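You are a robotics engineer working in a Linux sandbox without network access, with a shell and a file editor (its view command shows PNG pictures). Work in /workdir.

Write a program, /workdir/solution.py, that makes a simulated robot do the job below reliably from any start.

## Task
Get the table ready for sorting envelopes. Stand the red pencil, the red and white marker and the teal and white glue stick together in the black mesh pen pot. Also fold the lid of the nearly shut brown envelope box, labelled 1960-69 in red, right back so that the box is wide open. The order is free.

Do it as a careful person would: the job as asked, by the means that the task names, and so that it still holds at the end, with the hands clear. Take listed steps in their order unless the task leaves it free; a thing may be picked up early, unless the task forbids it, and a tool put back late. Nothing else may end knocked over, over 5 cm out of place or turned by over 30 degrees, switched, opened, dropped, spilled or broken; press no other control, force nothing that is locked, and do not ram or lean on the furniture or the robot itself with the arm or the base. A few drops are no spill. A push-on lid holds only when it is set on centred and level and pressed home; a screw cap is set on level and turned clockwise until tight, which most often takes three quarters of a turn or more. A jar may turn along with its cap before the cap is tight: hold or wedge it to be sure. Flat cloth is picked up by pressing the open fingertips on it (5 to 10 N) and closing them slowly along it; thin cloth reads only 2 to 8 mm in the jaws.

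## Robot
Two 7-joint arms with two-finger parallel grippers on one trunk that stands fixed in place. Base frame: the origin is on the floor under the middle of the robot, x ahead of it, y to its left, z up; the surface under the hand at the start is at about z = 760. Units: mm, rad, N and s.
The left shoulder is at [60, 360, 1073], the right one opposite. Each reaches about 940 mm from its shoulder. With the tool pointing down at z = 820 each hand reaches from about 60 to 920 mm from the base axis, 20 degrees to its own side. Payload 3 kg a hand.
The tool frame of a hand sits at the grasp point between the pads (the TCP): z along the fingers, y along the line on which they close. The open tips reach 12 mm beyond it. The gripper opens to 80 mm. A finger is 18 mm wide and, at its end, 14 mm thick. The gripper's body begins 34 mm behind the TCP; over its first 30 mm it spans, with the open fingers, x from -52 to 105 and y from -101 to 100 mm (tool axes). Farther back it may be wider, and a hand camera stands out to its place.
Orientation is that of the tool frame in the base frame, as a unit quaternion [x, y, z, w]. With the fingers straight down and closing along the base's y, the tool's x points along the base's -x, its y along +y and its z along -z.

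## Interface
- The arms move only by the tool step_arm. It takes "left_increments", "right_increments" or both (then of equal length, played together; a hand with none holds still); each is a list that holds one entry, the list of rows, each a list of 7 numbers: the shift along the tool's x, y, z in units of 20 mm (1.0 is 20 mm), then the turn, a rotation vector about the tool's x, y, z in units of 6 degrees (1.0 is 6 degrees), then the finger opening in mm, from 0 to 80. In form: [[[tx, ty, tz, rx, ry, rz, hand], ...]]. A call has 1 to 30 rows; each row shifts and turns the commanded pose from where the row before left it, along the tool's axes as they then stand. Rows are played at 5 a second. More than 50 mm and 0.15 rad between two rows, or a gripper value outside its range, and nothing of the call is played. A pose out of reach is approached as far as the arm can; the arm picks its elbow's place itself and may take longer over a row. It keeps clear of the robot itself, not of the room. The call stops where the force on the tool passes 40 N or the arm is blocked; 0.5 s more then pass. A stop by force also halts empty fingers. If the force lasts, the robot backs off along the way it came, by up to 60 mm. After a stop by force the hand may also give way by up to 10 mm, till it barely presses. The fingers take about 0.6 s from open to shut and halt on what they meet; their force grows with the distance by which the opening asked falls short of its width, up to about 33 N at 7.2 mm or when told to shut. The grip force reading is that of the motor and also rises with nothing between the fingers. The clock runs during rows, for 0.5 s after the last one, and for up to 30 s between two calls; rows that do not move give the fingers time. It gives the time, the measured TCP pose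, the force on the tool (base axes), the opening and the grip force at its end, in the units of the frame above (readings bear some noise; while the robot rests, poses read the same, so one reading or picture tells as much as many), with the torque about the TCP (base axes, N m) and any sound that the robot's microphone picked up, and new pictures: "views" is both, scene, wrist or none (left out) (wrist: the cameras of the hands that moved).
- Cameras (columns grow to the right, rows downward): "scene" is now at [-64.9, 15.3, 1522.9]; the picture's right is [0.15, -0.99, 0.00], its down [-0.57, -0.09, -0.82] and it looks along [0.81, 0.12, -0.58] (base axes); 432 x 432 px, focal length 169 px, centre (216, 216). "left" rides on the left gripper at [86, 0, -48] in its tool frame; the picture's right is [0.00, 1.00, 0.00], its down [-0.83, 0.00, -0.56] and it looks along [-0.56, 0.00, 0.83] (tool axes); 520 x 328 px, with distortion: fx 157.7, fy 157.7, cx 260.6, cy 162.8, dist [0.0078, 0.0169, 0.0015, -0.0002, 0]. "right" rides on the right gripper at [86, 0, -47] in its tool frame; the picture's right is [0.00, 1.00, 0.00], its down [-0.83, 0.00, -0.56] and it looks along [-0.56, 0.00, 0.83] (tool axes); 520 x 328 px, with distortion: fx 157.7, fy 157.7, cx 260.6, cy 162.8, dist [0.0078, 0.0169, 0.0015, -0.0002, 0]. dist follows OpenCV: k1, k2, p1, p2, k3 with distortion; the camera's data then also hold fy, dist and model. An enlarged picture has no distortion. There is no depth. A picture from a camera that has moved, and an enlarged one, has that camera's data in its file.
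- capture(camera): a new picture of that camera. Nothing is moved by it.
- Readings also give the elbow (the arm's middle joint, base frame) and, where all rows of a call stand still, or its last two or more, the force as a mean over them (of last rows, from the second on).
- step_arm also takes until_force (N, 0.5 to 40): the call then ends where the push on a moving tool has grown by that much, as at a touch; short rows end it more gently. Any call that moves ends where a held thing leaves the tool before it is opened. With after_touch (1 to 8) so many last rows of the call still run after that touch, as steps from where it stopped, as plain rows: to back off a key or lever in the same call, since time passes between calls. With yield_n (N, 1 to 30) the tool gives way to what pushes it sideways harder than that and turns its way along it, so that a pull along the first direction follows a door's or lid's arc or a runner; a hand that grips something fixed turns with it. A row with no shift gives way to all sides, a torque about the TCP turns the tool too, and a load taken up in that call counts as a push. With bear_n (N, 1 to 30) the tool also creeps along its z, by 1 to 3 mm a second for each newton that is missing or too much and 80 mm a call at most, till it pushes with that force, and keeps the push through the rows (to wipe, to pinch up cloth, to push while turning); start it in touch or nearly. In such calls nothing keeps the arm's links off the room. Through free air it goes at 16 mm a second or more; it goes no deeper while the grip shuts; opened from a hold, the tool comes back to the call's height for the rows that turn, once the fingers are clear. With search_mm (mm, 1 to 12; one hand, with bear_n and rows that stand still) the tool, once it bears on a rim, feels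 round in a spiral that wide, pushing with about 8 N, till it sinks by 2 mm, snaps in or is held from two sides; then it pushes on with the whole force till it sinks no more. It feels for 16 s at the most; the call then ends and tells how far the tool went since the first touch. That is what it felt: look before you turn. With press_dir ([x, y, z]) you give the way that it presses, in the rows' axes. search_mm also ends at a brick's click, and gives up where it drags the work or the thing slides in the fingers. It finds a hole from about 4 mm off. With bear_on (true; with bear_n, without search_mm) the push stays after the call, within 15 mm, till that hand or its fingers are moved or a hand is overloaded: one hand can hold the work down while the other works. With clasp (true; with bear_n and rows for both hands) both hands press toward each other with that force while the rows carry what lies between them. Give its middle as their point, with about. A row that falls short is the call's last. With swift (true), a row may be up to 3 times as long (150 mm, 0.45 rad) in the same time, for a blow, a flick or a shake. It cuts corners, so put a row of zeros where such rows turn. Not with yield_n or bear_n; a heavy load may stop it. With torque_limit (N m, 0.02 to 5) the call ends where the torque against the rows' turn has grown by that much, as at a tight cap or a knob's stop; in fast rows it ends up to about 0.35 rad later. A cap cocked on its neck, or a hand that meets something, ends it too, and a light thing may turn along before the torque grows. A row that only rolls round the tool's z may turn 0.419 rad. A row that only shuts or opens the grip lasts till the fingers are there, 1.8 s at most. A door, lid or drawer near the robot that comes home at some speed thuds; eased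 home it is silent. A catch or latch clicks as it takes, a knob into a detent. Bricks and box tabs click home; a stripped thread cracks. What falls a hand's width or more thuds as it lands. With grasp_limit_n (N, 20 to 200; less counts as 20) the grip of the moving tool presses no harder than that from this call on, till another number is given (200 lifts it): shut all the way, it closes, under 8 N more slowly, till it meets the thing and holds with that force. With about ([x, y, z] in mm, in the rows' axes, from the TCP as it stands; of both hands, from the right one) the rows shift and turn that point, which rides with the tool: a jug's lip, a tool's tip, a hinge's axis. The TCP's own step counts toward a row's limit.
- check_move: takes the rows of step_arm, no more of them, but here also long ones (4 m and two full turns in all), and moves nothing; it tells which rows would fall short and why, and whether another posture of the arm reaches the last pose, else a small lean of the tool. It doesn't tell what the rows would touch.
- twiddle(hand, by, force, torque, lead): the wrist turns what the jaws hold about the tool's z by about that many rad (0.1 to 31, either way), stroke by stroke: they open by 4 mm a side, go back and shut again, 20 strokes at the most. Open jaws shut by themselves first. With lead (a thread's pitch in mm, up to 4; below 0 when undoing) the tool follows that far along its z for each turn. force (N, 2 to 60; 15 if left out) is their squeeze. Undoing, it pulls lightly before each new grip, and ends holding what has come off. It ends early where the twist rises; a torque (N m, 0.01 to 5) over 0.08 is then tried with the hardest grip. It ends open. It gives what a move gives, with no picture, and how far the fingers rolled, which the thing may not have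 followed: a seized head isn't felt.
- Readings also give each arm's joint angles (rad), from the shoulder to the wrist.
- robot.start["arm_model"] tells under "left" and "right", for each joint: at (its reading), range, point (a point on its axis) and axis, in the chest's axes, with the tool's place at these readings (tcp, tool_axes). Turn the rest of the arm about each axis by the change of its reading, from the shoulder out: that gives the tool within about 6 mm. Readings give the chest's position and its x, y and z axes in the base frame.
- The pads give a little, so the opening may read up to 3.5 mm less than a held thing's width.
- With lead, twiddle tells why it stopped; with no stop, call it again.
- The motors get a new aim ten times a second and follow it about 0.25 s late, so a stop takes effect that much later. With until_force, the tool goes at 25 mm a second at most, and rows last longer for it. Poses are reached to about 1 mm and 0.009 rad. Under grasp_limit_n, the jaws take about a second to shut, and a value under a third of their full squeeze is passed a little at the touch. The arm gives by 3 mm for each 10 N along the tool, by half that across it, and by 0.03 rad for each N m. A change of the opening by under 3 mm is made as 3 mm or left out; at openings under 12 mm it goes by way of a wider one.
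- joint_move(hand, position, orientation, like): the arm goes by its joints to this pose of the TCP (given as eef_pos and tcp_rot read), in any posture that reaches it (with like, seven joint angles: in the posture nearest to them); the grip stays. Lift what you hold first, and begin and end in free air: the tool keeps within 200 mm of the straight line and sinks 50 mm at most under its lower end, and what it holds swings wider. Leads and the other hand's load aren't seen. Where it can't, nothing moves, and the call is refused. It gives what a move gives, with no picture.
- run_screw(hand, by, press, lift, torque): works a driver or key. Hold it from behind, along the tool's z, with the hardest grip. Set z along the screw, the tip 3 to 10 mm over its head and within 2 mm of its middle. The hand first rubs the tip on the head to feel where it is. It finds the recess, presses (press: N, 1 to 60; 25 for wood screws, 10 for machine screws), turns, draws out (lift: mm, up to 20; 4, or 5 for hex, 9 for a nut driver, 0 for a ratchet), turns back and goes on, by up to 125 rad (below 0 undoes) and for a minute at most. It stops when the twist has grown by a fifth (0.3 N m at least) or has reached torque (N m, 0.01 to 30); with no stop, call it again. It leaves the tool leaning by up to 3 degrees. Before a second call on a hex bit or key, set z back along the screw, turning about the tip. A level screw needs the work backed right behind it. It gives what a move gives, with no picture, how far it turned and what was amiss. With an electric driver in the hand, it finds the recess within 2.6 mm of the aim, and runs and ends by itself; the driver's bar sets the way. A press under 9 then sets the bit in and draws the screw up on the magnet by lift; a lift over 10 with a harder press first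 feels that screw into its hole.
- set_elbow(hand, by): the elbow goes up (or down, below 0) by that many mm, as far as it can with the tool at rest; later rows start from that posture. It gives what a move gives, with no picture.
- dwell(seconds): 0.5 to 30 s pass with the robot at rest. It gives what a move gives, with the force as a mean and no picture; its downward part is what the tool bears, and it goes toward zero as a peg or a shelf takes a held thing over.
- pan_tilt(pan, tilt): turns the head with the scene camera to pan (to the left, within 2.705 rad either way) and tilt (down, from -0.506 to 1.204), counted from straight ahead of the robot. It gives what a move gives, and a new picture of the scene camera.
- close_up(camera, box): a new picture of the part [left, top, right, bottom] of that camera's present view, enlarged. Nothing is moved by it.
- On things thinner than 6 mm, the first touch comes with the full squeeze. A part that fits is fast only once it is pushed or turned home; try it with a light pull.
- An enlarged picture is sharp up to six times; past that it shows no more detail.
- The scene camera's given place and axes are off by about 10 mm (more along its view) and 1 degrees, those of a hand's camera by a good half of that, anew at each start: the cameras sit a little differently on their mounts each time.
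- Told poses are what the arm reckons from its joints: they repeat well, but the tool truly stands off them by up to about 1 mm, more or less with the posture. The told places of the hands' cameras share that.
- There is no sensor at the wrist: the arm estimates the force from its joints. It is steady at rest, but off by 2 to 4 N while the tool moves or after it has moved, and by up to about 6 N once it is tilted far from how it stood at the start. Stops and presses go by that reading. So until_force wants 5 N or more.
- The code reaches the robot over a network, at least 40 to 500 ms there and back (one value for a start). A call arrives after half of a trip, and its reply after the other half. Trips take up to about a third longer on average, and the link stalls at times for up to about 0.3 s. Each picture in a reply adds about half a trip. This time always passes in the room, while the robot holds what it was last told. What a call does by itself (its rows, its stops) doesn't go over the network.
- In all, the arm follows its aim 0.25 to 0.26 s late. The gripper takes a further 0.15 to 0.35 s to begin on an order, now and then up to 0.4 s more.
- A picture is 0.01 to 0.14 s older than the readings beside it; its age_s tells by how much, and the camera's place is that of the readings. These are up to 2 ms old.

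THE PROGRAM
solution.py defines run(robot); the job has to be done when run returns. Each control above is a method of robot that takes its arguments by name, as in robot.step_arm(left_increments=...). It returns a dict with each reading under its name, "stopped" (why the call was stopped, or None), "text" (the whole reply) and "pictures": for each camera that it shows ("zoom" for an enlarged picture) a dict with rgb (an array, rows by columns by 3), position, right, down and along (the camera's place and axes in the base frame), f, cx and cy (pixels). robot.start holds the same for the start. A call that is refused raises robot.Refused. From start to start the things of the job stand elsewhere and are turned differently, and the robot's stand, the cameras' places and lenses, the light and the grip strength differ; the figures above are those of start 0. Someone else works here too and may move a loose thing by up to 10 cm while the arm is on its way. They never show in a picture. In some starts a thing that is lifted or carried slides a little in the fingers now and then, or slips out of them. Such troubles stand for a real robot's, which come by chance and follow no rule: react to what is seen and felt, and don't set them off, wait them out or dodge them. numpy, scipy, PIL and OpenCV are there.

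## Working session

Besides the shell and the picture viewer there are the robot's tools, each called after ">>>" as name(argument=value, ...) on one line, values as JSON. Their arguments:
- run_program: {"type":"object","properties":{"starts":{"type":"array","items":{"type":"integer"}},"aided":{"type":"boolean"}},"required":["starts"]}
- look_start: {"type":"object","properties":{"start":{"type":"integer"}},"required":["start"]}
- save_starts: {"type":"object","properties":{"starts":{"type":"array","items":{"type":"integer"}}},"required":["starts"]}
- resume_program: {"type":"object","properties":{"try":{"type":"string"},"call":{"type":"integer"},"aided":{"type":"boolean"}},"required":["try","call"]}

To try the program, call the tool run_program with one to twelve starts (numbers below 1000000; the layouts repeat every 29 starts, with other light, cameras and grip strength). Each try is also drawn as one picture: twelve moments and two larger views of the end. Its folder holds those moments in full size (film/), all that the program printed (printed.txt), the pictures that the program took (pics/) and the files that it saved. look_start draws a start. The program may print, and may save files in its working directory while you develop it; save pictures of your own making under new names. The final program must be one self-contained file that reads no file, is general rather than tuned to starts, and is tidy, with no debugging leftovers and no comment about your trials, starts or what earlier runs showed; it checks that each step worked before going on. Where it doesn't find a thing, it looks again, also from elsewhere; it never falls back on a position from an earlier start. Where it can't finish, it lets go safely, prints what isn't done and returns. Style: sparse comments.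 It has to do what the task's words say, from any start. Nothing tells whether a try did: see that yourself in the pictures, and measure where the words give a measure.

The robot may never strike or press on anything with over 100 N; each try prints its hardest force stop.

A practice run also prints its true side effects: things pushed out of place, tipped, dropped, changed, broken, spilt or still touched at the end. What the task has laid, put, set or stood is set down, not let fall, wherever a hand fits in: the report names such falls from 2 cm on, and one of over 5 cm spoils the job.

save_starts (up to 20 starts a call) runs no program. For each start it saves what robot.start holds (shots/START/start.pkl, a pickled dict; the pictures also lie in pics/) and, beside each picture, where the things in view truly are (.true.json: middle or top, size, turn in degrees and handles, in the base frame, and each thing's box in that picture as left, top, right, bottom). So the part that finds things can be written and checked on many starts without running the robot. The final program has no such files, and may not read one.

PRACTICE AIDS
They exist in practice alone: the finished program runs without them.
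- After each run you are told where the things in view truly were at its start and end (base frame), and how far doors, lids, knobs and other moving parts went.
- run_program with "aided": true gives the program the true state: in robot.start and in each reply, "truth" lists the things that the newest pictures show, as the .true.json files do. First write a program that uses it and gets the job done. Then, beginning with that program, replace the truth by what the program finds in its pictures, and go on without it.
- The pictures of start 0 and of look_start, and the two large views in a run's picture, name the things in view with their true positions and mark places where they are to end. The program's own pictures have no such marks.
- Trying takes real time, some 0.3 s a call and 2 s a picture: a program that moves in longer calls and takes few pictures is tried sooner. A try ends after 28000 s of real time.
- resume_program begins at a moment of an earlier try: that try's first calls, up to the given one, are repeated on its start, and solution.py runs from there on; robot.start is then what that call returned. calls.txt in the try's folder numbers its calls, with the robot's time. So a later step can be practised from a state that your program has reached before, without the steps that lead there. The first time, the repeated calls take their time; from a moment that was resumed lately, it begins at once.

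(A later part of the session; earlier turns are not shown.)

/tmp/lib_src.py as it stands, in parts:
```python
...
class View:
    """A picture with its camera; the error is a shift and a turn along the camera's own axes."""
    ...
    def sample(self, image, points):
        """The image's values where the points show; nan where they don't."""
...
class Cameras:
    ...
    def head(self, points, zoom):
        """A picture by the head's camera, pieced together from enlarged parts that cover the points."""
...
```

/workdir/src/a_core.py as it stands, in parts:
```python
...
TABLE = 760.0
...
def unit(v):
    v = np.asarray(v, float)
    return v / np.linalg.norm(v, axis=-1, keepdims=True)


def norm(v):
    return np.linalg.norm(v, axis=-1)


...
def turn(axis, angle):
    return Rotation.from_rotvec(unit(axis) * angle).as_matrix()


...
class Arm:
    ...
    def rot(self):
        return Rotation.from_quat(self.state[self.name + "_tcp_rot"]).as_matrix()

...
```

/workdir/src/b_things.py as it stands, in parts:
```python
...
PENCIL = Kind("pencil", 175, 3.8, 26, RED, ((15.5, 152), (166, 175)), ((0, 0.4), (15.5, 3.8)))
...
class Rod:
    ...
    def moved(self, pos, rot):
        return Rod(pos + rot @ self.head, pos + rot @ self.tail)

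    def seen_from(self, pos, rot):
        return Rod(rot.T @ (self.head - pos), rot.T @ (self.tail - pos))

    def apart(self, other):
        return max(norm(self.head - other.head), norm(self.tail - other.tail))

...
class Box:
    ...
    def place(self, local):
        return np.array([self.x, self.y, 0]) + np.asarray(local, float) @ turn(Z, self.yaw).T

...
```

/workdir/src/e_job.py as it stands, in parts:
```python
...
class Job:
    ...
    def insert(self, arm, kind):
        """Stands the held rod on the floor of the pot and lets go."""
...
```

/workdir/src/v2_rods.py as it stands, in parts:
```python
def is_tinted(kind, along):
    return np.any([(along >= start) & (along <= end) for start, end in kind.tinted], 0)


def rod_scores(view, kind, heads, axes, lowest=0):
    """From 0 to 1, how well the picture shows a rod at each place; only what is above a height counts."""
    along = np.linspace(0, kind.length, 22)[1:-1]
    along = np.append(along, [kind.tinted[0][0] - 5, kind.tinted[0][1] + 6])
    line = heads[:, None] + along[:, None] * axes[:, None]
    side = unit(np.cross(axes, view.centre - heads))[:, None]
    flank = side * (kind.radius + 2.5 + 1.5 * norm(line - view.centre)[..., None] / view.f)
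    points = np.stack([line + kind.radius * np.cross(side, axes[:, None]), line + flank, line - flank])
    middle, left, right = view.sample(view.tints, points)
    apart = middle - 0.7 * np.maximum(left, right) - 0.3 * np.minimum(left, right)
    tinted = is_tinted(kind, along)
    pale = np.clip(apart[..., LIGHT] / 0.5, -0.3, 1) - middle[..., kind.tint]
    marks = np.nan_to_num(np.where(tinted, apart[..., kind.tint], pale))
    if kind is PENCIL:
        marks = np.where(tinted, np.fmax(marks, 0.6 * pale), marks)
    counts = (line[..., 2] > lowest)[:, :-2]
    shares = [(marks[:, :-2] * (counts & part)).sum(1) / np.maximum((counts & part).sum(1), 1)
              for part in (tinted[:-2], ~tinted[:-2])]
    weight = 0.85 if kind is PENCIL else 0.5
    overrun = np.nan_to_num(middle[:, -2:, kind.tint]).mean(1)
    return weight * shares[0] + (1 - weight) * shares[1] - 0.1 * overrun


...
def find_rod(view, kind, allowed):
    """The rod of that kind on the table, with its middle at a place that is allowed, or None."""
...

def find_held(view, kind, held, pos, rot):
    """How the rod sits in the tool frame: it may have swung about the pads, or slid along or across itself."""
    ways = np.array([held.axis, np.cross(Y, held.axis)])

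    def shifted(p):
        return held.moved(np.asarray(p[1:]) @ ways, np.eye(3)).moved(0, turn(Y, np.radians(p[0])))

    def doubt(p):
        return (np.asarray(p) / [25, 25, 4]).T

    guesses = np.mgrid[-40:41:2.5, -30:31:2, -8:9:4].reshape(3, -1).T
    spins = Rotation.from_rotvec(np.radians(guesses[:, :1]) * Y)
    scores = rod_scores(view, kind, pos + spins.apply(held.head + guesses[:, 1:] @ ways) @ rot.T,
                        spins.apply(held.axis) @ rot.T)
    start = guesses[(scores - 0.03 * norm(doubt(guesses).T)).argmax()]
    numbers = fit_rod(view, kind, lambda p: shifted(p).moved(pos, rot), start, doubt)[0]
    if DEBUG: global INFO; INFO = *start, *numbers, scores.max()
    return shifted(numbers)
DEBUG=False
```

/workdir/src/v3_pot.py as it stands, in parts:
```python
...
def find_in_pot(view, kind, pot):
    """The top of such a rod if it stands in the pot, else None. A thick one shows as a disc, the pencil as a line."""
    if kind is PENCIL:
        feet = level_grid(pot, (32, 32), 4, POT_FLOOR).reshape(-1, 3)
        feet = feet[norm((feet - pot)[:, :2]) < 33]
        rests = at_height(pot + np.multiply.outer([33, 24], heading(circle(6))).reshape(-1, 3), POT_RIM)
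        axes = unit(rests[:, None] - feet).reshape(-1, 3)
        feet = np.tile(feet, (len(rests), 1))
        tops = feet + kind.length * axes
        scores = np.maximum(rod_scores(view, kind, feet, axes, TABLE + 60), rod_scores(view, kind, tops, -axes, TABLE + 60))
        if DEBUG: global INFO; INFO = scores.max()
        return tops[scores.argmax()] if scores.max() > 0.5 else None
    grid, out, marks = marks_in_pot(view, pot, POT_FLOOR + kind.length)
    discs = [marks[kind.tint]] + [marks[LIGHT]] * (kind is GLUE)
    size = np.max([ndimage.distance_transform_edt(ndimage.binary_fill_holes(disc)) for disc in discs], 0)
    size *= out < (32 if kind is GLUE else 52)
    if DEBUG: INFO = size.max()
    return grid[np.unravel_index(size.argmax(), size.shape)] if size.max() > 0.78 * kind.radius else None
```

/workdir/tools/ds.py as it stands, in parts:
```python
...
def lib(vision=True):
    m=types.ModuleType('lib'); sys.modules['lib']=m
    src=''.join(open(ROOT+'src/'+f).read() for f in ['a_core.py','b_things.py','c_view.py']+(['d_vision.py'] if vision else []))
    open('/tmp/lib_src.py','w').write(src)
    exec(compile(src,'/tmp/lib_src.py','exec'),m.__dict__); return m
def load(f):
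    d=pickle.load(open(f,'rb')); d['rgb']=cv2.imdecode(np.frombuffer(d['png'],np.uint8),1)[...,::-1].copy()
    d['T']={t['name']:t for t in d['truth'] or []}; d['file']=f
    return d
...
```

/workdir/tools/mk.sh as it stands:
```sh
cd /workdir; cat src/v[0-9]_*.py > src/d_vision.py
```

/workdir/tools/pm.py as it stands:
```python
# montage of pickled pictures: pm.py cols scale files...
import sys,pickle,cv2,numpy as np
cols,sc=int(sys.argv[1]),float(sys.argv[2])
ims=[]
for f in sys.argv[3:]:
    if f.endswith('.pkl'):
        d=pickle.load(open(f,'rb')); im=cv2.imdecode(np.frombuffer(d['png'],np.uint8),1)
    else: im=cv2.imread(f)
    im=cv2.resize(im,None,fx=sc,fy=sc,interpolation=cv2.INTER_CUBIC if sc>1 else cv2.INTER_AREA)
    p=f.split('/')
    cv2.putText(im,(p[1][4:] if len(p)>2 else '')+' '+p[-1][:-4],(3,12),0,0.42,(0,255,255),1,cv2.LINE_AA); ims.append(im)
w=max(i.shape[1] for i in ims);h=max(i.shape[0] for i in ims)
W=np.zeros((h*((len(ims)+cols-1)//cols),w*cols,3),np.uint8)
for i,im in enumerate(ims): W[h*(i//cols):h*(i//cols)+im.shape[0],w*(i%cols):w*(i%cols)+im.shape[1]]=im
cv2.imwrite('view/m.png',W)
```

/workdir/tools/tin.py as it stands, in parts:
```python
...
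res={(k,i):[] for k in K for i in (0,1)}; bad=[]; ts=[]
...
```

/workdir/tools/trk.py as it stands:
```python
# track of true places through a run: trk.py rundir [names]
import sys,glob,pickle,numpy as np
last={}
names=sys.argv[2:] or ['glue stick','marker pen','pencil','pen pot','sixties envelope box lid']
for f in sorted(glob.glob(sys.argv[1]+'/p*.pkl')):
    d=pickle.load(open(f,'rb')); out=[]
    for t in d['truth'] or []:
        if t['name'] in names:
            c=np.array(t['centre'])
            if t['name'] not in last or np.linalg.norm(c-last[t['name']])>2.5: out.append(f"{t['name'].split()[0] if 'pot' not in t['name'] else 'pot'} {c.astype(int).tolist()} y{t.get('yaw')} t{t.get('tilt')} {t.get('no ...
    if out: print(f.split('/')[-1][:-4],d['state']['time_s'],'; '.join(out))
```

View /workdir/view/m.png

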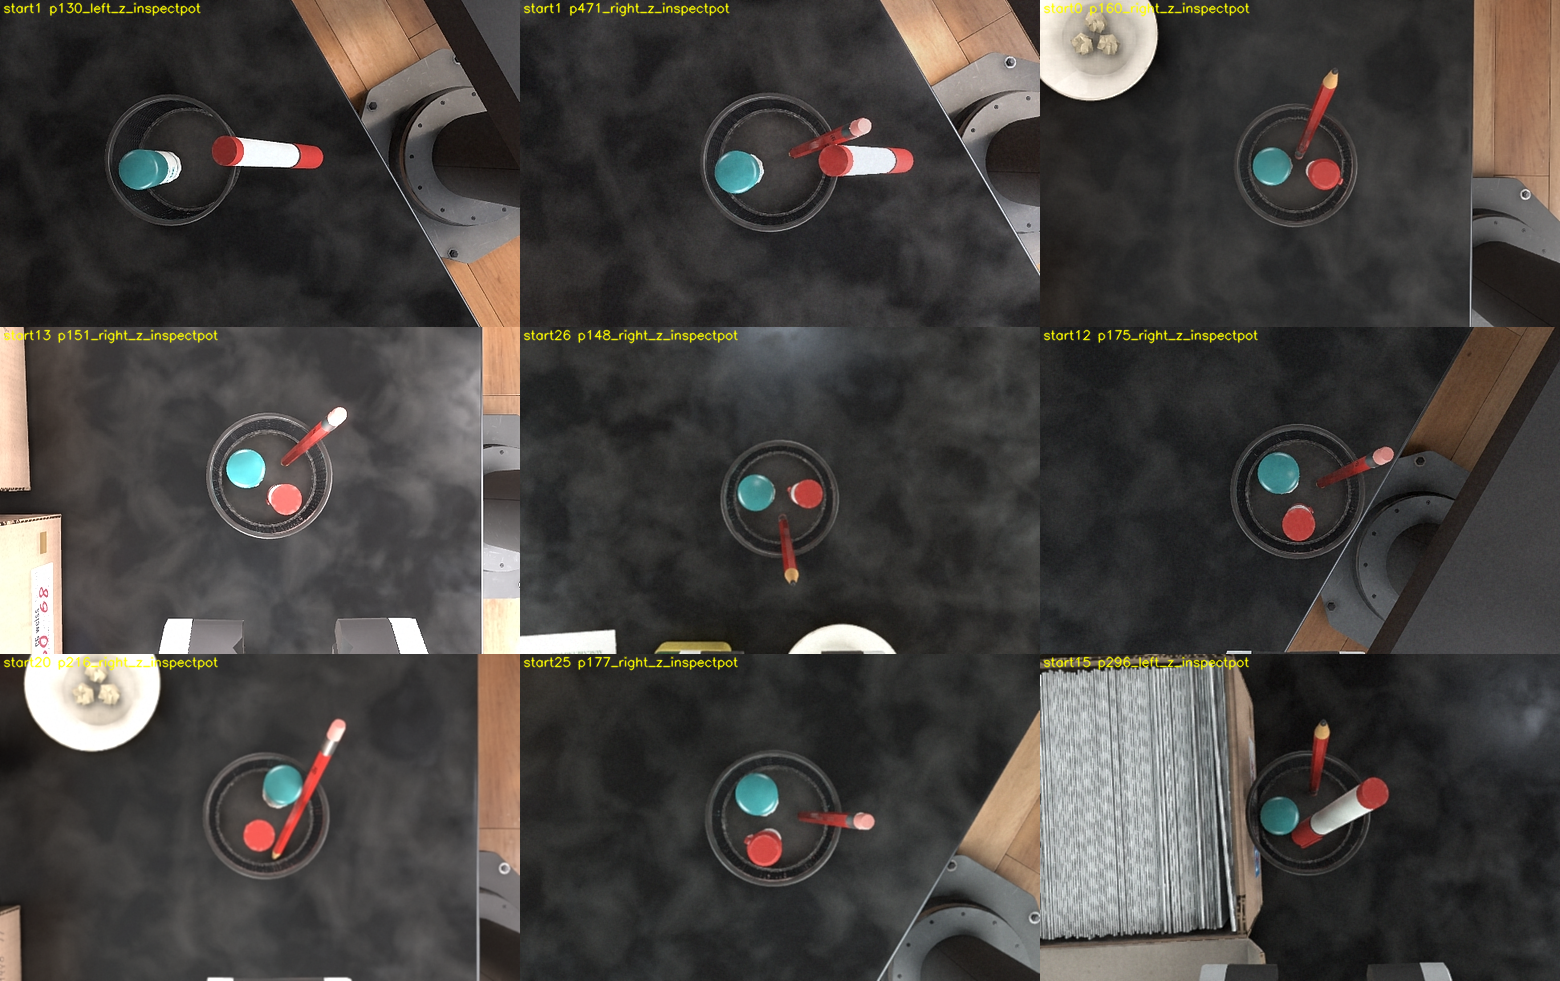

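```bash
cd /workdir && for r in runs/011* runs/012* runs/013*; do echo $r $(python tools/trk.py $r 'pen pot' | cut -c1-90 | tr '\n' '|' | cut -c1-420); done; sed -n '108,132p' runs/012_start1/calls.txt | cut -c1-200
```

```text
runs/011_start0 p000_left_ 0.0 pot [446, -254, 809] y-67.0 t0 |
runs/012_start1 p000_left_ 0.0 pot [383, -217, 809] y98.0 t0 |p130_left_z_inspectpot 201.1 pot [426, -245, 809] y106.0 t0 |
runs/012_start13 p000_left_ 0.0 pot [527, -59, 809] y175.0 t0 |
runs/012_start15 p000_left_ 0.0 pot [576, -11, 809] y-89.0 t0 |p118_left_z_followpot 211.2 pot [600, -7, 809] y-77.0 t0 |p122_left_z_followpot 213.4 pot [615, 6, 809] y-74.0 t0 |p125_left_z_followpot 215.1 pot [616, 25, 809] y-80.0 t0 |p128_left_z_followpot 216.7 pot [615, 44, 809] y-85.0 t0 |p132_left_z_checkhold 221.8 pot [615, 62, 809] y-88.0 t0 |p142_left_z_followpot 232.9 pot [615, 70, 809] y-88.0 t0 |p148_left_z_checkhold 241.2
runs/012_start2 p000_left_ 0.0 pot [425, -132, 809] y-92.0 t0 |
runs/012_start26 p000_left_ 0.0 pot [402, -514, 809] y-33.0 t0 |
runs/012_start4 p000_left_ 0.0 pot [379, -338, 809] y-20.0 t0 |
runs/013_start10 p000_left_ 0.0 pot [553, -245, 809] y-136.0 t0 |
runs/013_start11 p000_left_ 0.0 pot [527, -438, 809] y85.0 t0 |
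runs/013_start12 p000_left_ 0.0 pot [296, 6, 809] y-145.0 t0 |
runs/013_start2 p000_left_ 0.0 pot [425, -132, 809] y-92.0 t0 |
runs/013_start20 p000_left_ 0.0 pot [476, -301, 809] y78.0 t0 |
runs/013_start25 p000_left_ 0.0 pot [477, -84, 809] y-138.0 t0 |
runs/013_start3 p000_left_ 0.0 pot [306, -219, 809] y-149.0 t0 |
runs/013_start5 p000_left_ 0.0 pot [379, -289, 809] y-110.0 t0 |
runs/013_start6 p000_left_ 0.0 pot [480, -180, 809] y110.0 t0 |
runs/013_start7 p000_left_ 0.0 pot [329, -203, 809] y-136.0 t0 |
runs/013_start8 p000_left_ 0.0 pot [331, -189, 809] y-1.0 t0 |
runs/013_start9 p000_left_ 0.0 pot [558, -220, 809] y104.0 t0 |
108 171.6 s close_up
109 173.5 s step_arm
110 173.6 s close_up
111 174.4 s step_arm
112 176.0 s step_arm
113 177.4 s step_arm
114 177.4 s close_up
115 179.3 s step_arm
116 179.4 s check_move
117 185.0 s step_arm
118 185.1 s close_up
119 185.2 s close_up
120 186.0 s step_arm
121 186.1 s close_up
122 191.8 s step_arm
123 193.2 s step_arm
124 194.6 s step_arm
125 196.0 s step_arm
126 197.2 s step_arm
127 198.2 s step_arm
128 200.3 s joint_move
129 201.1 s step_arm
130 201.3 s close_up
131 202.5 s joint_move
132 203.3 s step_arm
```

```bash
cd /workdir && python tools/pm.py 3 1 runs/012_start1/p1{08,10,14,18,19,21}*.pkl runs/012_start15/p11[0-9]*.pkl; grep -i -n 'someone\|moved\|slid\|slip' runs/012_start1/printed.txt runs/012_start15/printed.txt | head
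```

```text
(no output)
```

View /workdir/view/m.png

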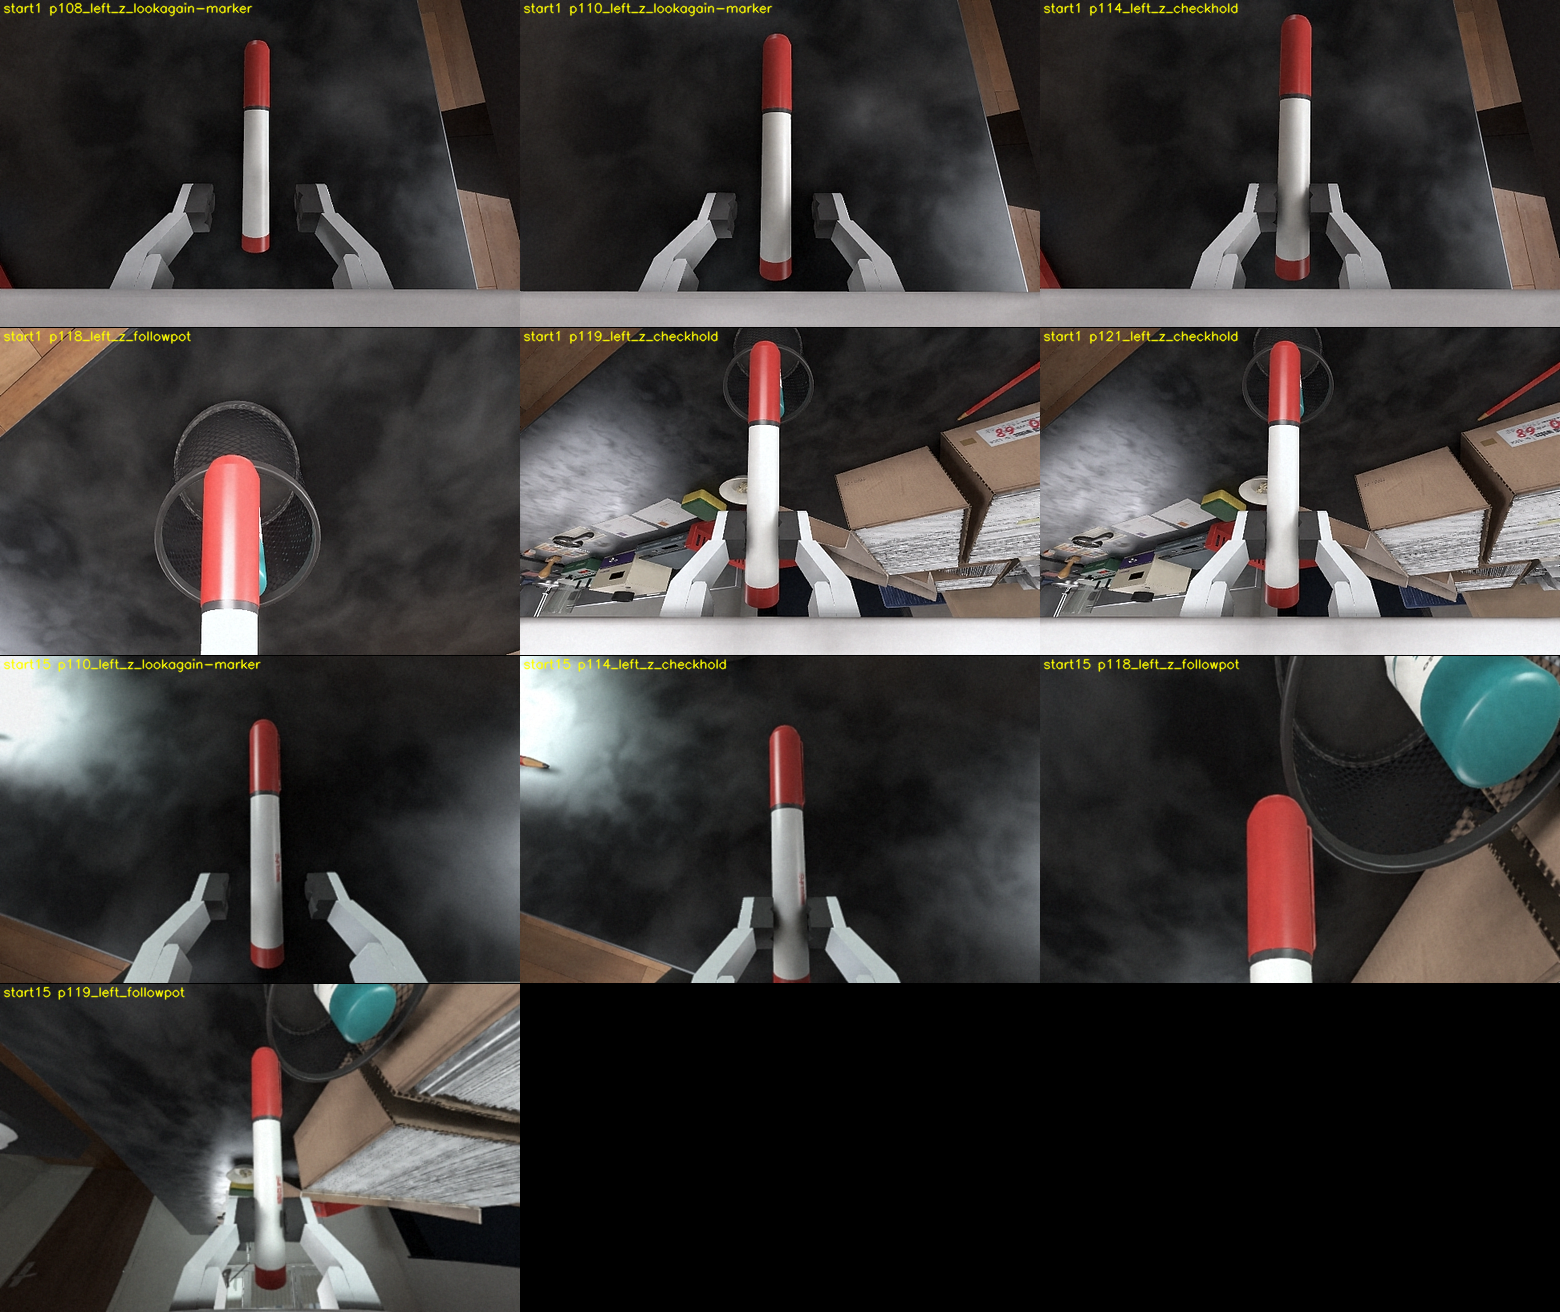

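```bash
cd /workdir && python - <<'E'
s=open('src/v2_rods.py').read()
s=s.replace('''def rod_scores(view, kind, heads, axes, lowest=0):
    """From 0 to 1, how well the picture shows a rod at each place; only what is above a height counts."""''','''def rod_scores(view, kind, heads, axes, potted=False):
    """From 0 to 1, how well the picture shows a rod at each place. In the pot, only its upper part counts."""''')
s=s.replace("    if kind is PENCIL:\n        marks =","    if kind is PENCIL and not potted:\n        marks =")
s=s.replace("counts = (line[..., 2] > lowest)[:, :-2]","counts = (line[..., 2] > TABLE + 60 * potted)[:, :-2]")
open('src/v2_rods.py','w').write(s)
s=open('src/v3_pot.py').read()
s=s.replace("TABLE + 60)","True)")
open('src/v3_pot.py','w').write(s)
E
sh tools/mk.sh; python tools/tin.py runs/011* runs/012* runs/013* | tail -20
cat > tools/theld.py <<'E'
import sys,time,re; sys.path.insert(0,'tools')
from ds import *
np.set_printoptions(precision=1,suppress=True,linewidth=200)
L=lib(); L.DEBUG=True; E=pickle.load(open('view/errs.pk','rb'))
K={'glue':(L.GLUE,'glue stick'),'marker':(L.MARKER,'marker pen'),'pencil':(L.PENCIL,'pencil')}
rng=np.random.default_rng(0); res={k:[] for k in K}; ts=[]
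def pose(d): return np.array(d['state'][d['cam']+'_eef_pos']),L.Rotation.from_quat(d['state'][d['cam']+'_tcp_rot']).as_matrix()
for r in sys.argv[1:]:
    held=None; n=0
    for f in sorted(glob.glob(f'{r}/p*.pkl'))[:130]:
        if 'z_lookagain' in f: last=f; held=None
        if 'z_checkhold' not in f: continue
        if held is None:
            k=last.split('-')[-1][:-4]; kind,name=K[k]; d=load(last); L.DEBUG=False
            if name not in d['T']: continue
            c=np.array(d['T'][name]['centre']); rod=L.find_rod(L.View(d,E[r,d['cam']]),kind,lambda p,m:(np.abs(p-c)[:,:2]<30+m).all(1)); L.DEBUG=True
            if rod is None: continue
            held=rod.seen_from(*pose(d)); held.head[1]=held.tail[1]=0
        d=load(f); v=L.View(d,E[r,d['cam']]); pos,rot=pose(d)
        if d['state'][d['cam']+'_finger_gap']<2 or name not in d['T']: continue
        tc=rot.T@(np.array(d['T'][name]['centre'])-pos)
        for wrong in (0,1):
            prior=held.moved(held.axis*rng.uniform(-18,18),np.eye(3)).moved(0,L.turn(L.Y,rng.uniform(-.3,.3))) if wrong else held
            t0=time.time(); h=L.find_held(v,kind,prior,pos,rot); ts.append(time.time()-t0)
            e=h.apart(held); ce=np.linalg.norm((h.middle-tc)[[0,2]]); res[k].append([wrong,e,ce,L.INFO[-1]*10])
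            if ce>5 or e>7: print(f[5:],k,wrong,'apart %.1f centre err %.1f (nominal %.1f)'%(e,ce,np.linalg.norm((held.middle-tc)[[0,2]])),np.array(L.INFO))
for k in K:
    a=np.array(res[k])
    for w in (0,1): b=a[a[:,0]==w]; print(k,w,len(b),'median',np.median(b,0),'90%',np.percentile(b,90,0),'min',b.min(0))
print(np.mean(ts),max(ts))
E
python tools/theld.py runs/011* runs/012* runs/013* 2>&1 | tail -60
```

```text
runs/013_start20/p128_right_z_inspectpot.pkl pencil 0 0.7055482317621891
runs/013_start20/p150_left_z_inspectpot.pkl pencil 0 0.7606156409933017
runs/013_start20/p179_right_z_inspectpot.pkl pencil 0 0.7027424192199341
runs/013_start25/p124_right_z_inspectpot.pkl pencil 0 0.6049572826578067
runs/013_start6/p126_right_z_inspectpot.pkl pencil 0 0.7877291336655616
runs/013_start7/p123_right_z_inspectpot.pkl pencil 0 0.6976423212541982
runs/013_start9/p130_right_z_inspectpot.pkl pencil 0 0.6303682411519381
runs/013_start9/p149_left_z_inspectpot.pkl pencil 0 0.6614544376730919
runs/013_start9/p162_right_z_inspectpot.pkl pencil 0 0.6364507080843815
runs/013_start9/p175_right_z_inspectpot.pkl pencil 0 0.6410034227256592
runs/013_start9/p188_right_z_inspectpot.pkl pencil 0 0.5845522286227116
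runs/013_start9/p201_right_z_inspectpot.pkl pencil 0 0.628336645433536
runs/013_start9/p214_right_z_inspectpot.pkl pencil 0 0.6718384966254234
('glue', 0) 52 [0. 0. 0. 0. 7.]
('glue', 1) 60 [10.   10.05 10.05 10.2  10.2 ]
('marker', 0) 63 [8.06 8.25 8.49 8.49 8.54]
('marker', 1) 49 [7.62 7.81 8.25 8.25 8.25]
('pencil', 0) 96 [0.73 0.74 0.75 0.76 0.79]
('pencil', 1) 16 [0.62 0.82 0.83 0.9  0.91]
0.3730921745300293
013_start12/p156_left_z_checkhold.pkl pencil 0 apart 17.0 centre err 6.9 (nominal 2.0) [-15.   -4.    0.    6.4   0.3  -0.3   0.9]
013_start12/p156_left_z_checkhold.pkl pencil 1 apart 17.0 centre err 6.6 (nominal 2.0) [-17.5 -22.   -4.    4.1 -16.6   0.    0.9]
013_start12/p161_left_z_checkhold.pkl pencil 0 apart 8.6 centre err 1.4 (nominal 1.8) [-7.5 -2.   0.   4.7  2.4  3.8  0.8]
013_start12/p161_left_z_checkhold.pkl pencil 1 apart 8.5 centre err 1.7 (nominal 1.8) [-17.5  16.    0.   -4.8  19.8   3.4   0.8]
013_start12/p163_left_z_checkhold.pkl pencil 0 apart 11.0 centre err 2.4 (nominal 2.5) [-7.5 -4.   0.   7.1  2.   7.7  0.9]
013_start12/p163_left_z_checkhold.pkl pencil 1 apart 13.2 centre err 6.9 (nominal 2.5) [-12.5 -24.    0.    4.6 -19.9   8.    0.9]
013_start20/p197_left_z_checkhold.pkl pencil 0 apart 7.2 centre err 2.3 (nominal 3.2) [-40.  -10.    8.    2.9   4.1   4.9   0.9]
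013_start20/p197_left_z_checkhold.pkl pencil 1 apart 7.0 centre err 2.2 (nominal 3.2) [-35.    8.    0.   17.7  19.4   4.8   0.9]
013_start25/p052_left_z_checkhold.pkl glue 0 apart 8.9 centre err 6.5 (nominal 2.0) [  2.5 -10.    4.    1.2   5.6  -6.9   1. ]
013_start25/p052_left_z_checkhold.pkl glue 1 apart 8.8 centre err 6.5 (nominal 2.0) [ 10.  -12.    0.    7.4  -0.7  -6.8   1. ]
013_start25/p057_left_z_checkhold.pkl glue 0 apart 8.2 centre err 6.1 (nominal 1.9) [ 2.5 -8.   0.   1.3  5.3 -6.2  1. ]
013_start25/p057_left_z_checkhold.pkl glue 1 apart 8.3 centre err 6.2 (nominal 1.9) [  2.5 -16.    4.    2.6  -2.2  -6.3   1. ]
013_start25/p059_left_z_checkhold.pkl glue 0 apart 7.2 centre err 5.8 (nominal 1.6) [ 0.  -4.   0.   0.9  4.3 -5.8  1. ]
013_start25/p059_left_z_checkhold.pkl glue 1 apart 7.2 centre err 5.8 (nominal 1.6) [-10.  -10.    4.   -9.    4.   -5.8   1. ]
013_start25/p115_right_z_checkhold.pkl marker 0 apart 14.9 centre err 9.4 (nominal 0.4) [-17.5   0.    0.   -5.    0.4  -4.6   0.8]
013_start25/p115_right_z_checkhold.pkl marker 1 apart 14.3 centre err 9.0 (nominal 0.4) [-35.    2.    0.  -21.6   0.8  -4.5   0.8]
013_start25/p138_left_z_checkhold.pkl pencil 0 apart 10.4 centre err 6.7 (nominal 2.1) [27.5 12.  -8.  -3.  -0.3 -5.9  0.9]
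013_start25/p138_left_z_checkhold.pkl pencil 1 apart 9.7 centre err 6.5 (nominal 2.1) [ 12.5  24.   -8.  -18.5  11.3  -5.8   0.9]
013_start25/p165_right_z_checkhold.pkl pencil 0 apart 23.0 centre err 19.9 (nominal 2.0) [ -7.5 -16.    0.   -4.7 -16.9   3.7   0.8]
013_start25/p165_right_z_checkhold.pkl pencil 1 apart 23.0 centre err 19.9 (nominal 2.0) [-10.  -28.    4.   -8.2 -28.2   3.8   0.8]
013_start25/p167_right_z_checkhold.pkl pencil 0 apart 8.6 centre err 9.2 (nominal 1.4) [ 0.   2.   0.   0.4 -4.6  7.   0.8]
013_start25/p167_right_z_checkhold.pkl pencil 1 apart 28.7 centre err 24.5 (nominal 1.4) [-25.  -26.   -8.  -20.1 -27.1   4.    0.8]
013_start3/p052_left_z_checkhold.pkl glue 0 apart 10.6 centre err 9.4 (nominal 0.9) [ 0.  -8.   4.   2.3  6.3 -8.2  1. ]
013_start3/p052_left_z_checkhold.pkl glue 1 apart 10.5 centre err 9.3 (nominal 0.9) [-10.    8.    4.   -9.2  21.9  -8.1   1. ]
013_start3/p079_left_z_checkhold.pkl glue 0 apart 22.2 centre err 8.2 (nominal 15.7) [ 0.   2.   8.   0.6 21.5 -5.6  1. ]
013_start3/p079_left_z_checkhold.pkl glue 1 apart 22.0 centre err 8.1 (nominal 15.7) [ 5.   6.   8.   6.5 25.6 -5.3  1. ]
013_start5/p050_right_z_checkhold.pkl glue 0 apart 8.5 centre err 6.8 (nominal 1.5) [ 2.5 -6.   0.   1.2  4.8 -6.9  1. ]
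013_start5/p050_right_z_checkhold.pkl glue 1 apart 8.5 centre err 6.8 (nominal 1.5) [ -7.5 -24.    0.   -8.4 -13.   -6.9   1. ]
013_start5/p176_left_z_checkhold.pkl pencil 0 apart 10.8 centre err 6.1 (nominal 4.5) [ 5.   6.  -4.   4.4  1.3  0.9  0.7]
013_start5/p176_left_z_checkhold.pkl pencil 1 apart 10.9 centre err 6.0 (nominal 4.5) [ 7.5 -8.  -8.  10.6 -9.3  1.   0.7]
013_start5/p182_left_z_checkhold.pkl pencil 0 apart 36.4 centre err 16.2 (nominal 3.9) [25.  24.   0.  12.6  2.5 -3.2  0.5]
013_start5/p182_left_z_checkhold.pkl pencil 1 apart 93.5 centre err 44.1 (nominal 3.9) [40.  28.   4.  48.3 40.2  0.   0.6]
013_start5/p184_left_z_checkhold.pkl pencil 1 apart 60.5 centre err 32.9 (nominal 4.0) [ 7.5 26.  -4.  26.  44.8  3.1  0.7]
013_start6/p052_left_z_checkhold.pkl glue 0 apart 7.4 centre err 5.8 (nominal 1.1) [ 2.5 -4.   0.   1.3  4.9 -5.5  1. ]
013_start6/p052_left_z_checkhold.pkl glue 1 apart 7.6 centre err 6.0 (nominal 1.1) [ 2.5  4.   0.  14.6  3.5 -5.6  1. ]
013_start6/p057_left_z_checkhold.pkl glue 0 apart 8.7 centre err 6.8 (nominal 1.1) [-10.    2.    0.    1.8   4.8  -7.2   1. ]
013_start6/p057_left_z_checkhold.pkl glue 1 apart 8.7 centre err 6.8 (nominal 1.1) [ 7.5  4.   0.  18.9  8.1 -7.2  1. ]
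013_start6/p059_left_z_checkhold.pkl glue 0 apart 8.4 centre err 7.0 (nominal 0.5) [-10.    2.    0.    1.5   5.3  -6.4   0.9]
013_start6/p059_left_z_checkhold.pkl glue 1 apart 8.4 centre err 6.9 (nominal 0.5) [-20.   -6.    0.  -10.5  -3.6  -6.4   0.9]
013_start7/p057_left_z_checkhold.pkl glue 0 apart 8.0 centre err 5.4 (nominal 2.5) [ 2.5 -4.   0.   1.5  5.  -6.1  1. ]
013_start7/p057_left_z_checkhold.pkl glue 1 apart 8.0 centre err 5.4 (nominal 2.5) [-7.5  4.   0.  -7.6 12.5 -6.1  1. ]
013_start7/p059_left_z_checkhold.pkl glue 0 apart 8.5 centre err 5.8 (nominal 2.0) [ 2.5 -2.   0.   1.6  6.  -5.9  1. ]
013_start7/p059_left_z_checkhold.pkl glue 1 apart 8.5 centre err 5.8 (nominal 2.0) [15.  -6.   0.  15.6  3.4 -5.9  1. ]
013_start7/p144_left_z_checkhold.pkl pencil 0 apart 16.1 centre err 9.8 (nominal 1.7) [-2.5  0.   0.   4.6 -1.7 -3.9  0.9]
013_start7/p144_left_z_checkhold.pkl pencil 1 apart 16.5 centre err 9.8 (nominal 1.7) [-15.   20.    0.  -10.1  12.   -3.6   0.9]
013_start7/p149_left_z_checkhold.pkl pencil 0 apart 13.4 centre err 13.1 (nominal 1.7) [ -5.  -14.    0.   -3.6 -12.   -2.7   0.9]
013_start7/p149_left_z_checkhold.pkl pencil 1 apart 11.9 centre err 11.8 (nominal 1.7) [-15.  -18.    0.  -14.4 -17.3  -2.6   0.9]
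013_start7/p151_left_z_checkhold.pkl pencil 0 apart 20.8 centre err 19.8 (nominal 1.4) [ -5.  -18.    0.   -3.  -17.2   4.5   0.8]
013_start7/p151_left_z_checkhold.pkl pencil 1 apart 20.7 centre err 19.8 (nominal 1.4) [ -7.5 -30.    0.   -5.7 -31.4   4.7   0.8]
013_start8/p409_left_z_checkhold.pkl pencil 0 apart 63.2 centre err 26.8 (nominal 0.8) [ 30.  -16.    8.   25.2  -4.6  10.9   1. ]
013_start8/p409_left_z_checkhold.pkl pencil 1 apart 63.4 centre err 26.9 (nominal 0.8) [32.5 -2.   8.  29.   7.2 10.9  1. ]
013_start8/p437_left_z_checkhold.pkl pencil 0 apart 65.2 centre err 27.6 (nominal 2.1) [ 30.  -16.    8.   25.2   1.3  12.4   1. ]
013_start8/p437_left_z_checkhold.pkl pencil 1 apart 63.7 centre err 27.1 (nominal 2.1) [ 32.5 -28.    8.   26.6  -8.   12.4   0.9]
glue 0 50 median [0.  4.8 3.9 9.9] 90% [ 0.   8.5  6.8 10. ] min [0.  2.4 1.  9.4]
glue 1 50 median [1.  4.9 3.9 9.9] 90% [ 1.   8.5  6.8 10. ] min [1.  2.4 1.  9.5]
marker 0 72 median [0.  2.5 1.3 9.3] 90% [ 0.   4.8  2.9 10. ] min [0.  0.5 0.1 5.6]
marker 1 72 median [1.  2.5 1.3 9.3] 90% [ 1.   4.1  2.8 10. ] min [1.  0.5 0.1 5.6]
pencil 0 41 median [0.  7.2 3.6 8.8] 90% [ 0.  24.3 19.8  9.7] min [0.  1.3 1.2 5.3]
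pencil 1 41 median [1.  8.5 4.1 8.8] 90% [ 1.  57.4 28.6  9.8] min [1.  1.3 1.4 5.7]
0.13822277703899546 0.28974318504333496
```

```bash
cd /workdir && python - <<'E'
s=open('src/v2_rods.py').read()
s=s[:s.index('def find_held')]+'''def find_held(view, kind, held, pos, rot):
    """How the rod sits in the tool frame now: it may have slid along itself or swung about the pads."""
    eye, head, axis = (p[0] + 1j * p[2] for p in (rot.T @ (view.centre - pos), held.head, held.axis))
    rays = np.exp(1j * np.radians(np.arange(62, 150, 0.3)))
    rays = rays[(eye / rays).imag < -15]
    swing, slide = np.mgrid[-45:46, -30:31].reshape(2, -1, 1)
    spin = np.exp(-1j * np.radians(swing))
    offset = (eye / spin - head) / axis - slide
    slope = rays / spin / axis
    reach = (kind.radius * np.sign(offset.imag) - offset.imag) / slope.imag
    along = np.where(reach > 0, offset.real + reach * slope.real, -1)

    line = eye + rays * np.minimum(np.abs(reach[len(reach) // 2]), 170)
    points = np.column_stack([line.real, 0 * line.real, line.imag]) + np.multiply.outer([0, 1, -1], Y * (kind.radius + 6))[:, None]
    middle, left, right = view.sample(view.tints, pos + points @ rot.T)
    tint = middle[:, kind.tint]
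    pale = np.clip((middle - np.minimum(left, right))[:, LIGHT] / 0.6, 0, 1) * (1 - tint)
    marks = np.where(is_tinted(kind, along), tint + 0.3 * pale - 0.45, pale - 0.45)
    scores = np.nansum(marks * (along > 0) * (along < kind.length), 1) - 0.15 * np.hypot(swing, slide)[:, 0]
    best = scores.argmax()
    if DEBUG: global INFO; INFO = swing[best, 0], slide[best, 0], scores[best], scores[len(scores) // 2], scores[best] - scores[len(scores) // 2]
    if scores[best] < scores[len(scores) // 2] + 2:
        return held
    return held.moved(slide[best] * held.axis, np.eye(3)).moved(0, turn(Y, np.radians(swing[best, 0])))
DEBUG=False
'''
open('src/v2_rods.py','w').write(s)
s=open('tools/theld.py').read()
s=s.replace("        if d['state'][d['cam']+'_finger_gap']<2","        if d['state'][d['cam']+'_eef_pos'][2]>(900 if k=='glue' else 830): continue\n        if d['state'][d['cam']+'_finger_gap']<2")
s=s.replace("held.moved(held.axis*rng.uniform(-18,18),np.eye(3)).moved(0,L.turn(L.Y,rng.uniform(-.3,.3))) if wrong else held","[held,held.moved(-15*L.unit(held.middle),np.eye(3)),held.moved(0,L.turn(L.Y,.25))][wrong]").replace("in (0,1)","in (0,1,2)").replace("ce>5 or e>7","(e>0.1 and not wrong) or e>12")
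s=s.replace("L.INFO[-1]*10","L.INFO[-1]")
open('tools/theld.py','w').write(s)
E
sh tools/mk.sh; python tools/theld.py runs/011* runs/012* runs/013* 2>&1 | tail -60
```

```text
011_start0/p107_left_z_checkhold.pkl marker 0 apart 2.3 centre err 0.6 (nominal 1.9) [-1.  -1.  80.2 77.3  2.9]
011_start0/p140_left_z_checkhold.pkl pencil 1 apart 12.2 centre err 10.7 (nominal 0.2) [ 2.   5.  96.7 80.5 16.2]
012_start1/p114_left_z_checkhold.pkl marker 0 apart 2.6 centre err 2.8 (nominal 1.0) [ 1.   2.  75.4 72.8  2.6]
012_start13/p050_right_z_checkhold.pkl glue 0 apart 3.0 centre err 4.4 (nominal 2.0) [ 0.  -3.  41.2 38.7  2.5]
012_start13/p134_right_z_checkhold.pkl pencil 1 apart 21.1 centre err 15.4 (nominal 1.1) [  5.    1.  101.5  90.4  11.1]
012_start15/p279_left_z_checkhold.pkl pencil 1 apart 19.8 centre err 15.7 (nominal 1.1) [  5.    1.  100.9  83.8  17.1]
012_start15/p279_left_z_checkhold.pkl pencil 2 apart 22.4 centre err 16.1 (nominal 1.1) [ -7.  -15.   98.9  87.7  11.1]
012_start26/p050_right_z_checkhold.pkl glue 0 apart 3.0 centre err 3.0 (nominal 0.5) [ 0.  -3.  37.6 35.6  2.1]
012_start26/p131_right_z_checkhold.pkl pencil 1 apart 14.5 centre err 11.7 (nominal 0.4) [ 3.   4.  90.2 74.6 15.6]
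012_start4/p090_left_z_checkhold.pkl glue 0 apart 4.3 centre err 5.6 (nominal 3.0) [ 1.  -4.  40.8 38.4  2.4]
012_start4/p145_left_z_checkhold.pkl marker 0 apart 2.0 centre err 1.5 (nominal 0.6) [ 0.   2.  64.9 61.7  3.2]
012_start4/p175_right_z_checkhold.pkl pencil 1 apart 12.2 centre err 10.2 (nominal 0.4) [  2.   -5.  105.5  94.   11.5]
013_start10/p050_right_z_checkhold.pkl glue 0 apart 3.0 centre err 3.9 (nominal 2.7) [ 0.  -3.  37.5 34.2  3.3]
013_start10/p110_left_z_checkhold.pkl marker 0 apart 2.7 centre err 3.5 (nominal 1.5) [  1.    2.  100.5  97.9   2.6]
013_start10/p142_left_z_checkhold.pkl pencil 1 apart 14.5 centre err 10.1 (nominal 1.6) [  3.   -4.  103.2  89.4  13.7]
013_start11/p050_right_z_checkhold.pkl glue 0 apart 4.0 centre err 4.0 (nominal 1.7) [ 0.  -4.  39.8 36.6  3.2]
013_start11/p103_right_z_checkhold.pkl marker 0 apart 4.2 centre err 2.6 (nominal 1.4) [-2.   1.  85.4 81.4  4. ]
013_start11/p131_right_z_checkhold.pkl pencil 0 apart 5.3 centre err 5.7 (nominal 4.3) [-2.  -1.  94.7 91.9  2.8]
013_start11/p131_right_z_checkhold.pkl pencil 1 apart 13.8 centre err 8.2 (nominal 4.3) [ 2.  -3.  94.2 89.1  5.1]
013_start12/p156_left_z_checkhold.pkl pencil 1 apart 15.0 centre err 13.1 (nominal 2.0) [  0.   -1.  114.8 114.    0.8]
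013_start12/p156_left_z_checkhold.pkl pencil 2 apart 37.5 centre err 15.2 (nominal 2.0) [  0.   0. 115. 115.   0.]
013_start2/p288_left_z_checkhold.pkl marker 0 apart 2.3 centre err 4.3 (nominal 3.3) [-1.   1.  89.5 87.2  2.2]
013_start20/p050_right_z_checkhold.pkl glue 0 apart 3.0 centre err 3.7 (nominal 2.7) [ 0.  -3.  46.  42.8  3.3]
013_start20/p110_left_z_checkhold.pkl marker 0 apart 2.3 centre err 1.7 (nominal 0.3) [-1.   1.  77.6 75.2  2.4]
013_start20/p168_left_z_checkhold.pkl pencil 0 apart 3.8 centre err 0.6 (nominal 1.8) [ 2.   2.  68.6 66.1  2.5]
013_start20/p168_left_z_checkhold.pkl pencil 1 apart 31.6 centre err 14.3 (nominal 1.8) [-11.   -2.   67.6  45.2  22.5]
013_start20/p197_left_z_checkhold.pkl pencil 0 apart 2.9 centre err 2.5 (nominal 3.2) [-1.   1.  66.6 64.   2.6]
013_start20/p197_left_z_checkhold.pkl pencil 1 apart 12.2 centre err 7.5 (nominal 3.2) [ 2.  -5.  66.7 57.   9.6]
013_start25/p138_left_z_checkhold.pkl pencil 1 apart 33.3 centre err 14.7 (nominal 2.1) [-12.   -2.   73.6  59.1  14.5]
013_start25/p160_right_z_checkhold.pkl pencil 0 apart 2.6 centre err 2.1 (nominal 1.6) [ -1.    0.  100.2  97.9   2.3]
013_start25/p160_right_z_checkhold.pkl pencil 1 apart 15.2 centre err 11.0 (nominal 1.6) [ 3.  -3.  98.  88.1 10. ]
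013_start3/p079_left_z_checkhold.pkl glue 0 apart 12.1 centre err 3.7 (nominal 15.7) [ 1.  12.  41.4 25.8 15.6]
013_start3/p079_left_z_checkhold.pkl glue 2 apart 13.0 centre err 2.8 (nominal 15.7) [-14.   13.   39.8  31.2   8.6]
013_start5/p050_right_z_checkhold.pkl glue 0 apart 5.2 centre err 5.2 (nominal 1.5) [ 1.  -5.  35.4 32.6  2.8]
013_start6/p107_left_z_checkhold.pkl marker 0 apart 4.9 centre err 2.7 (nominal 0.8) [-2.   3.  85.9 82.6  3.4]
013_start7/p107_right_z_checkhold.pkl marker 0 apart 2.0 centre err 0.8 (nominal 1.2) [ -1.    0.  101.2  98.9   2.2]
013_start8/p409_left_z_checkhold.pkl pencil 2 apart 18.3 centre err 8.3 (nominal 0.8) [-6.  -5.  38.6  8.2 30.4]
013_start8/p437_left_z_checkhold.pkl pencil 0 apart 60.1 centre err 33.8 (nominal 2.1) [ 28.  -27.   33.1  28.8   4.3]
glue 0 21 median [0.  0.  2.2 1.5] 90% [0.  4.3 4.4 3.3] min [0.  0.  0.1 0.4]
glue 1 21 median [ 1.   2.3  2.8 18.5] 90% [ 1.   4.1  4.1 21.2] min [ 1.   1.5  1.6 14.9]
glue 2 21 median [ 2.   3.6  3.4 11.4] 90% [ 2.   4.   5.2 13. ] min [2.  1.1 1.2 6.2]
marker 0 20 median [0.  0.  1.1 1.6] 90% [0.  2.9 3.  3.2] min [0.  0.  0.2 0. ]
marker 1 20 median [ 1.   2.7  2.2 26.4] 90% [ 1.   3.8  3.6 36.6] min [ 1.   2.1  0.2 12.4]
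marker 2 20 median [ 2.   1.8  1.4 16. ] 90% [ 2.   3.5  3.  20. ] min [2.  0.7 0.3 7. ]
pencil 0 17 median [0.  0.  1.7 1.3] 90% [0.  4.4 5.  2.7] min [0.  0.  0.2 0. ]
pencil 1 17 median [ 1.  13.8 10.2 12. ] 90% [ 1.  25.3 15.  26.2] min [1.  6.4 4.8 0.8]
pencil 2 17 median [ 2.   5.7  5.7 12.2] 90% [ 2.  19.9 11.1 34.2] min [2.  1.1 0.6 0. ]
0.023649900809101676 0.06395554542541504
```

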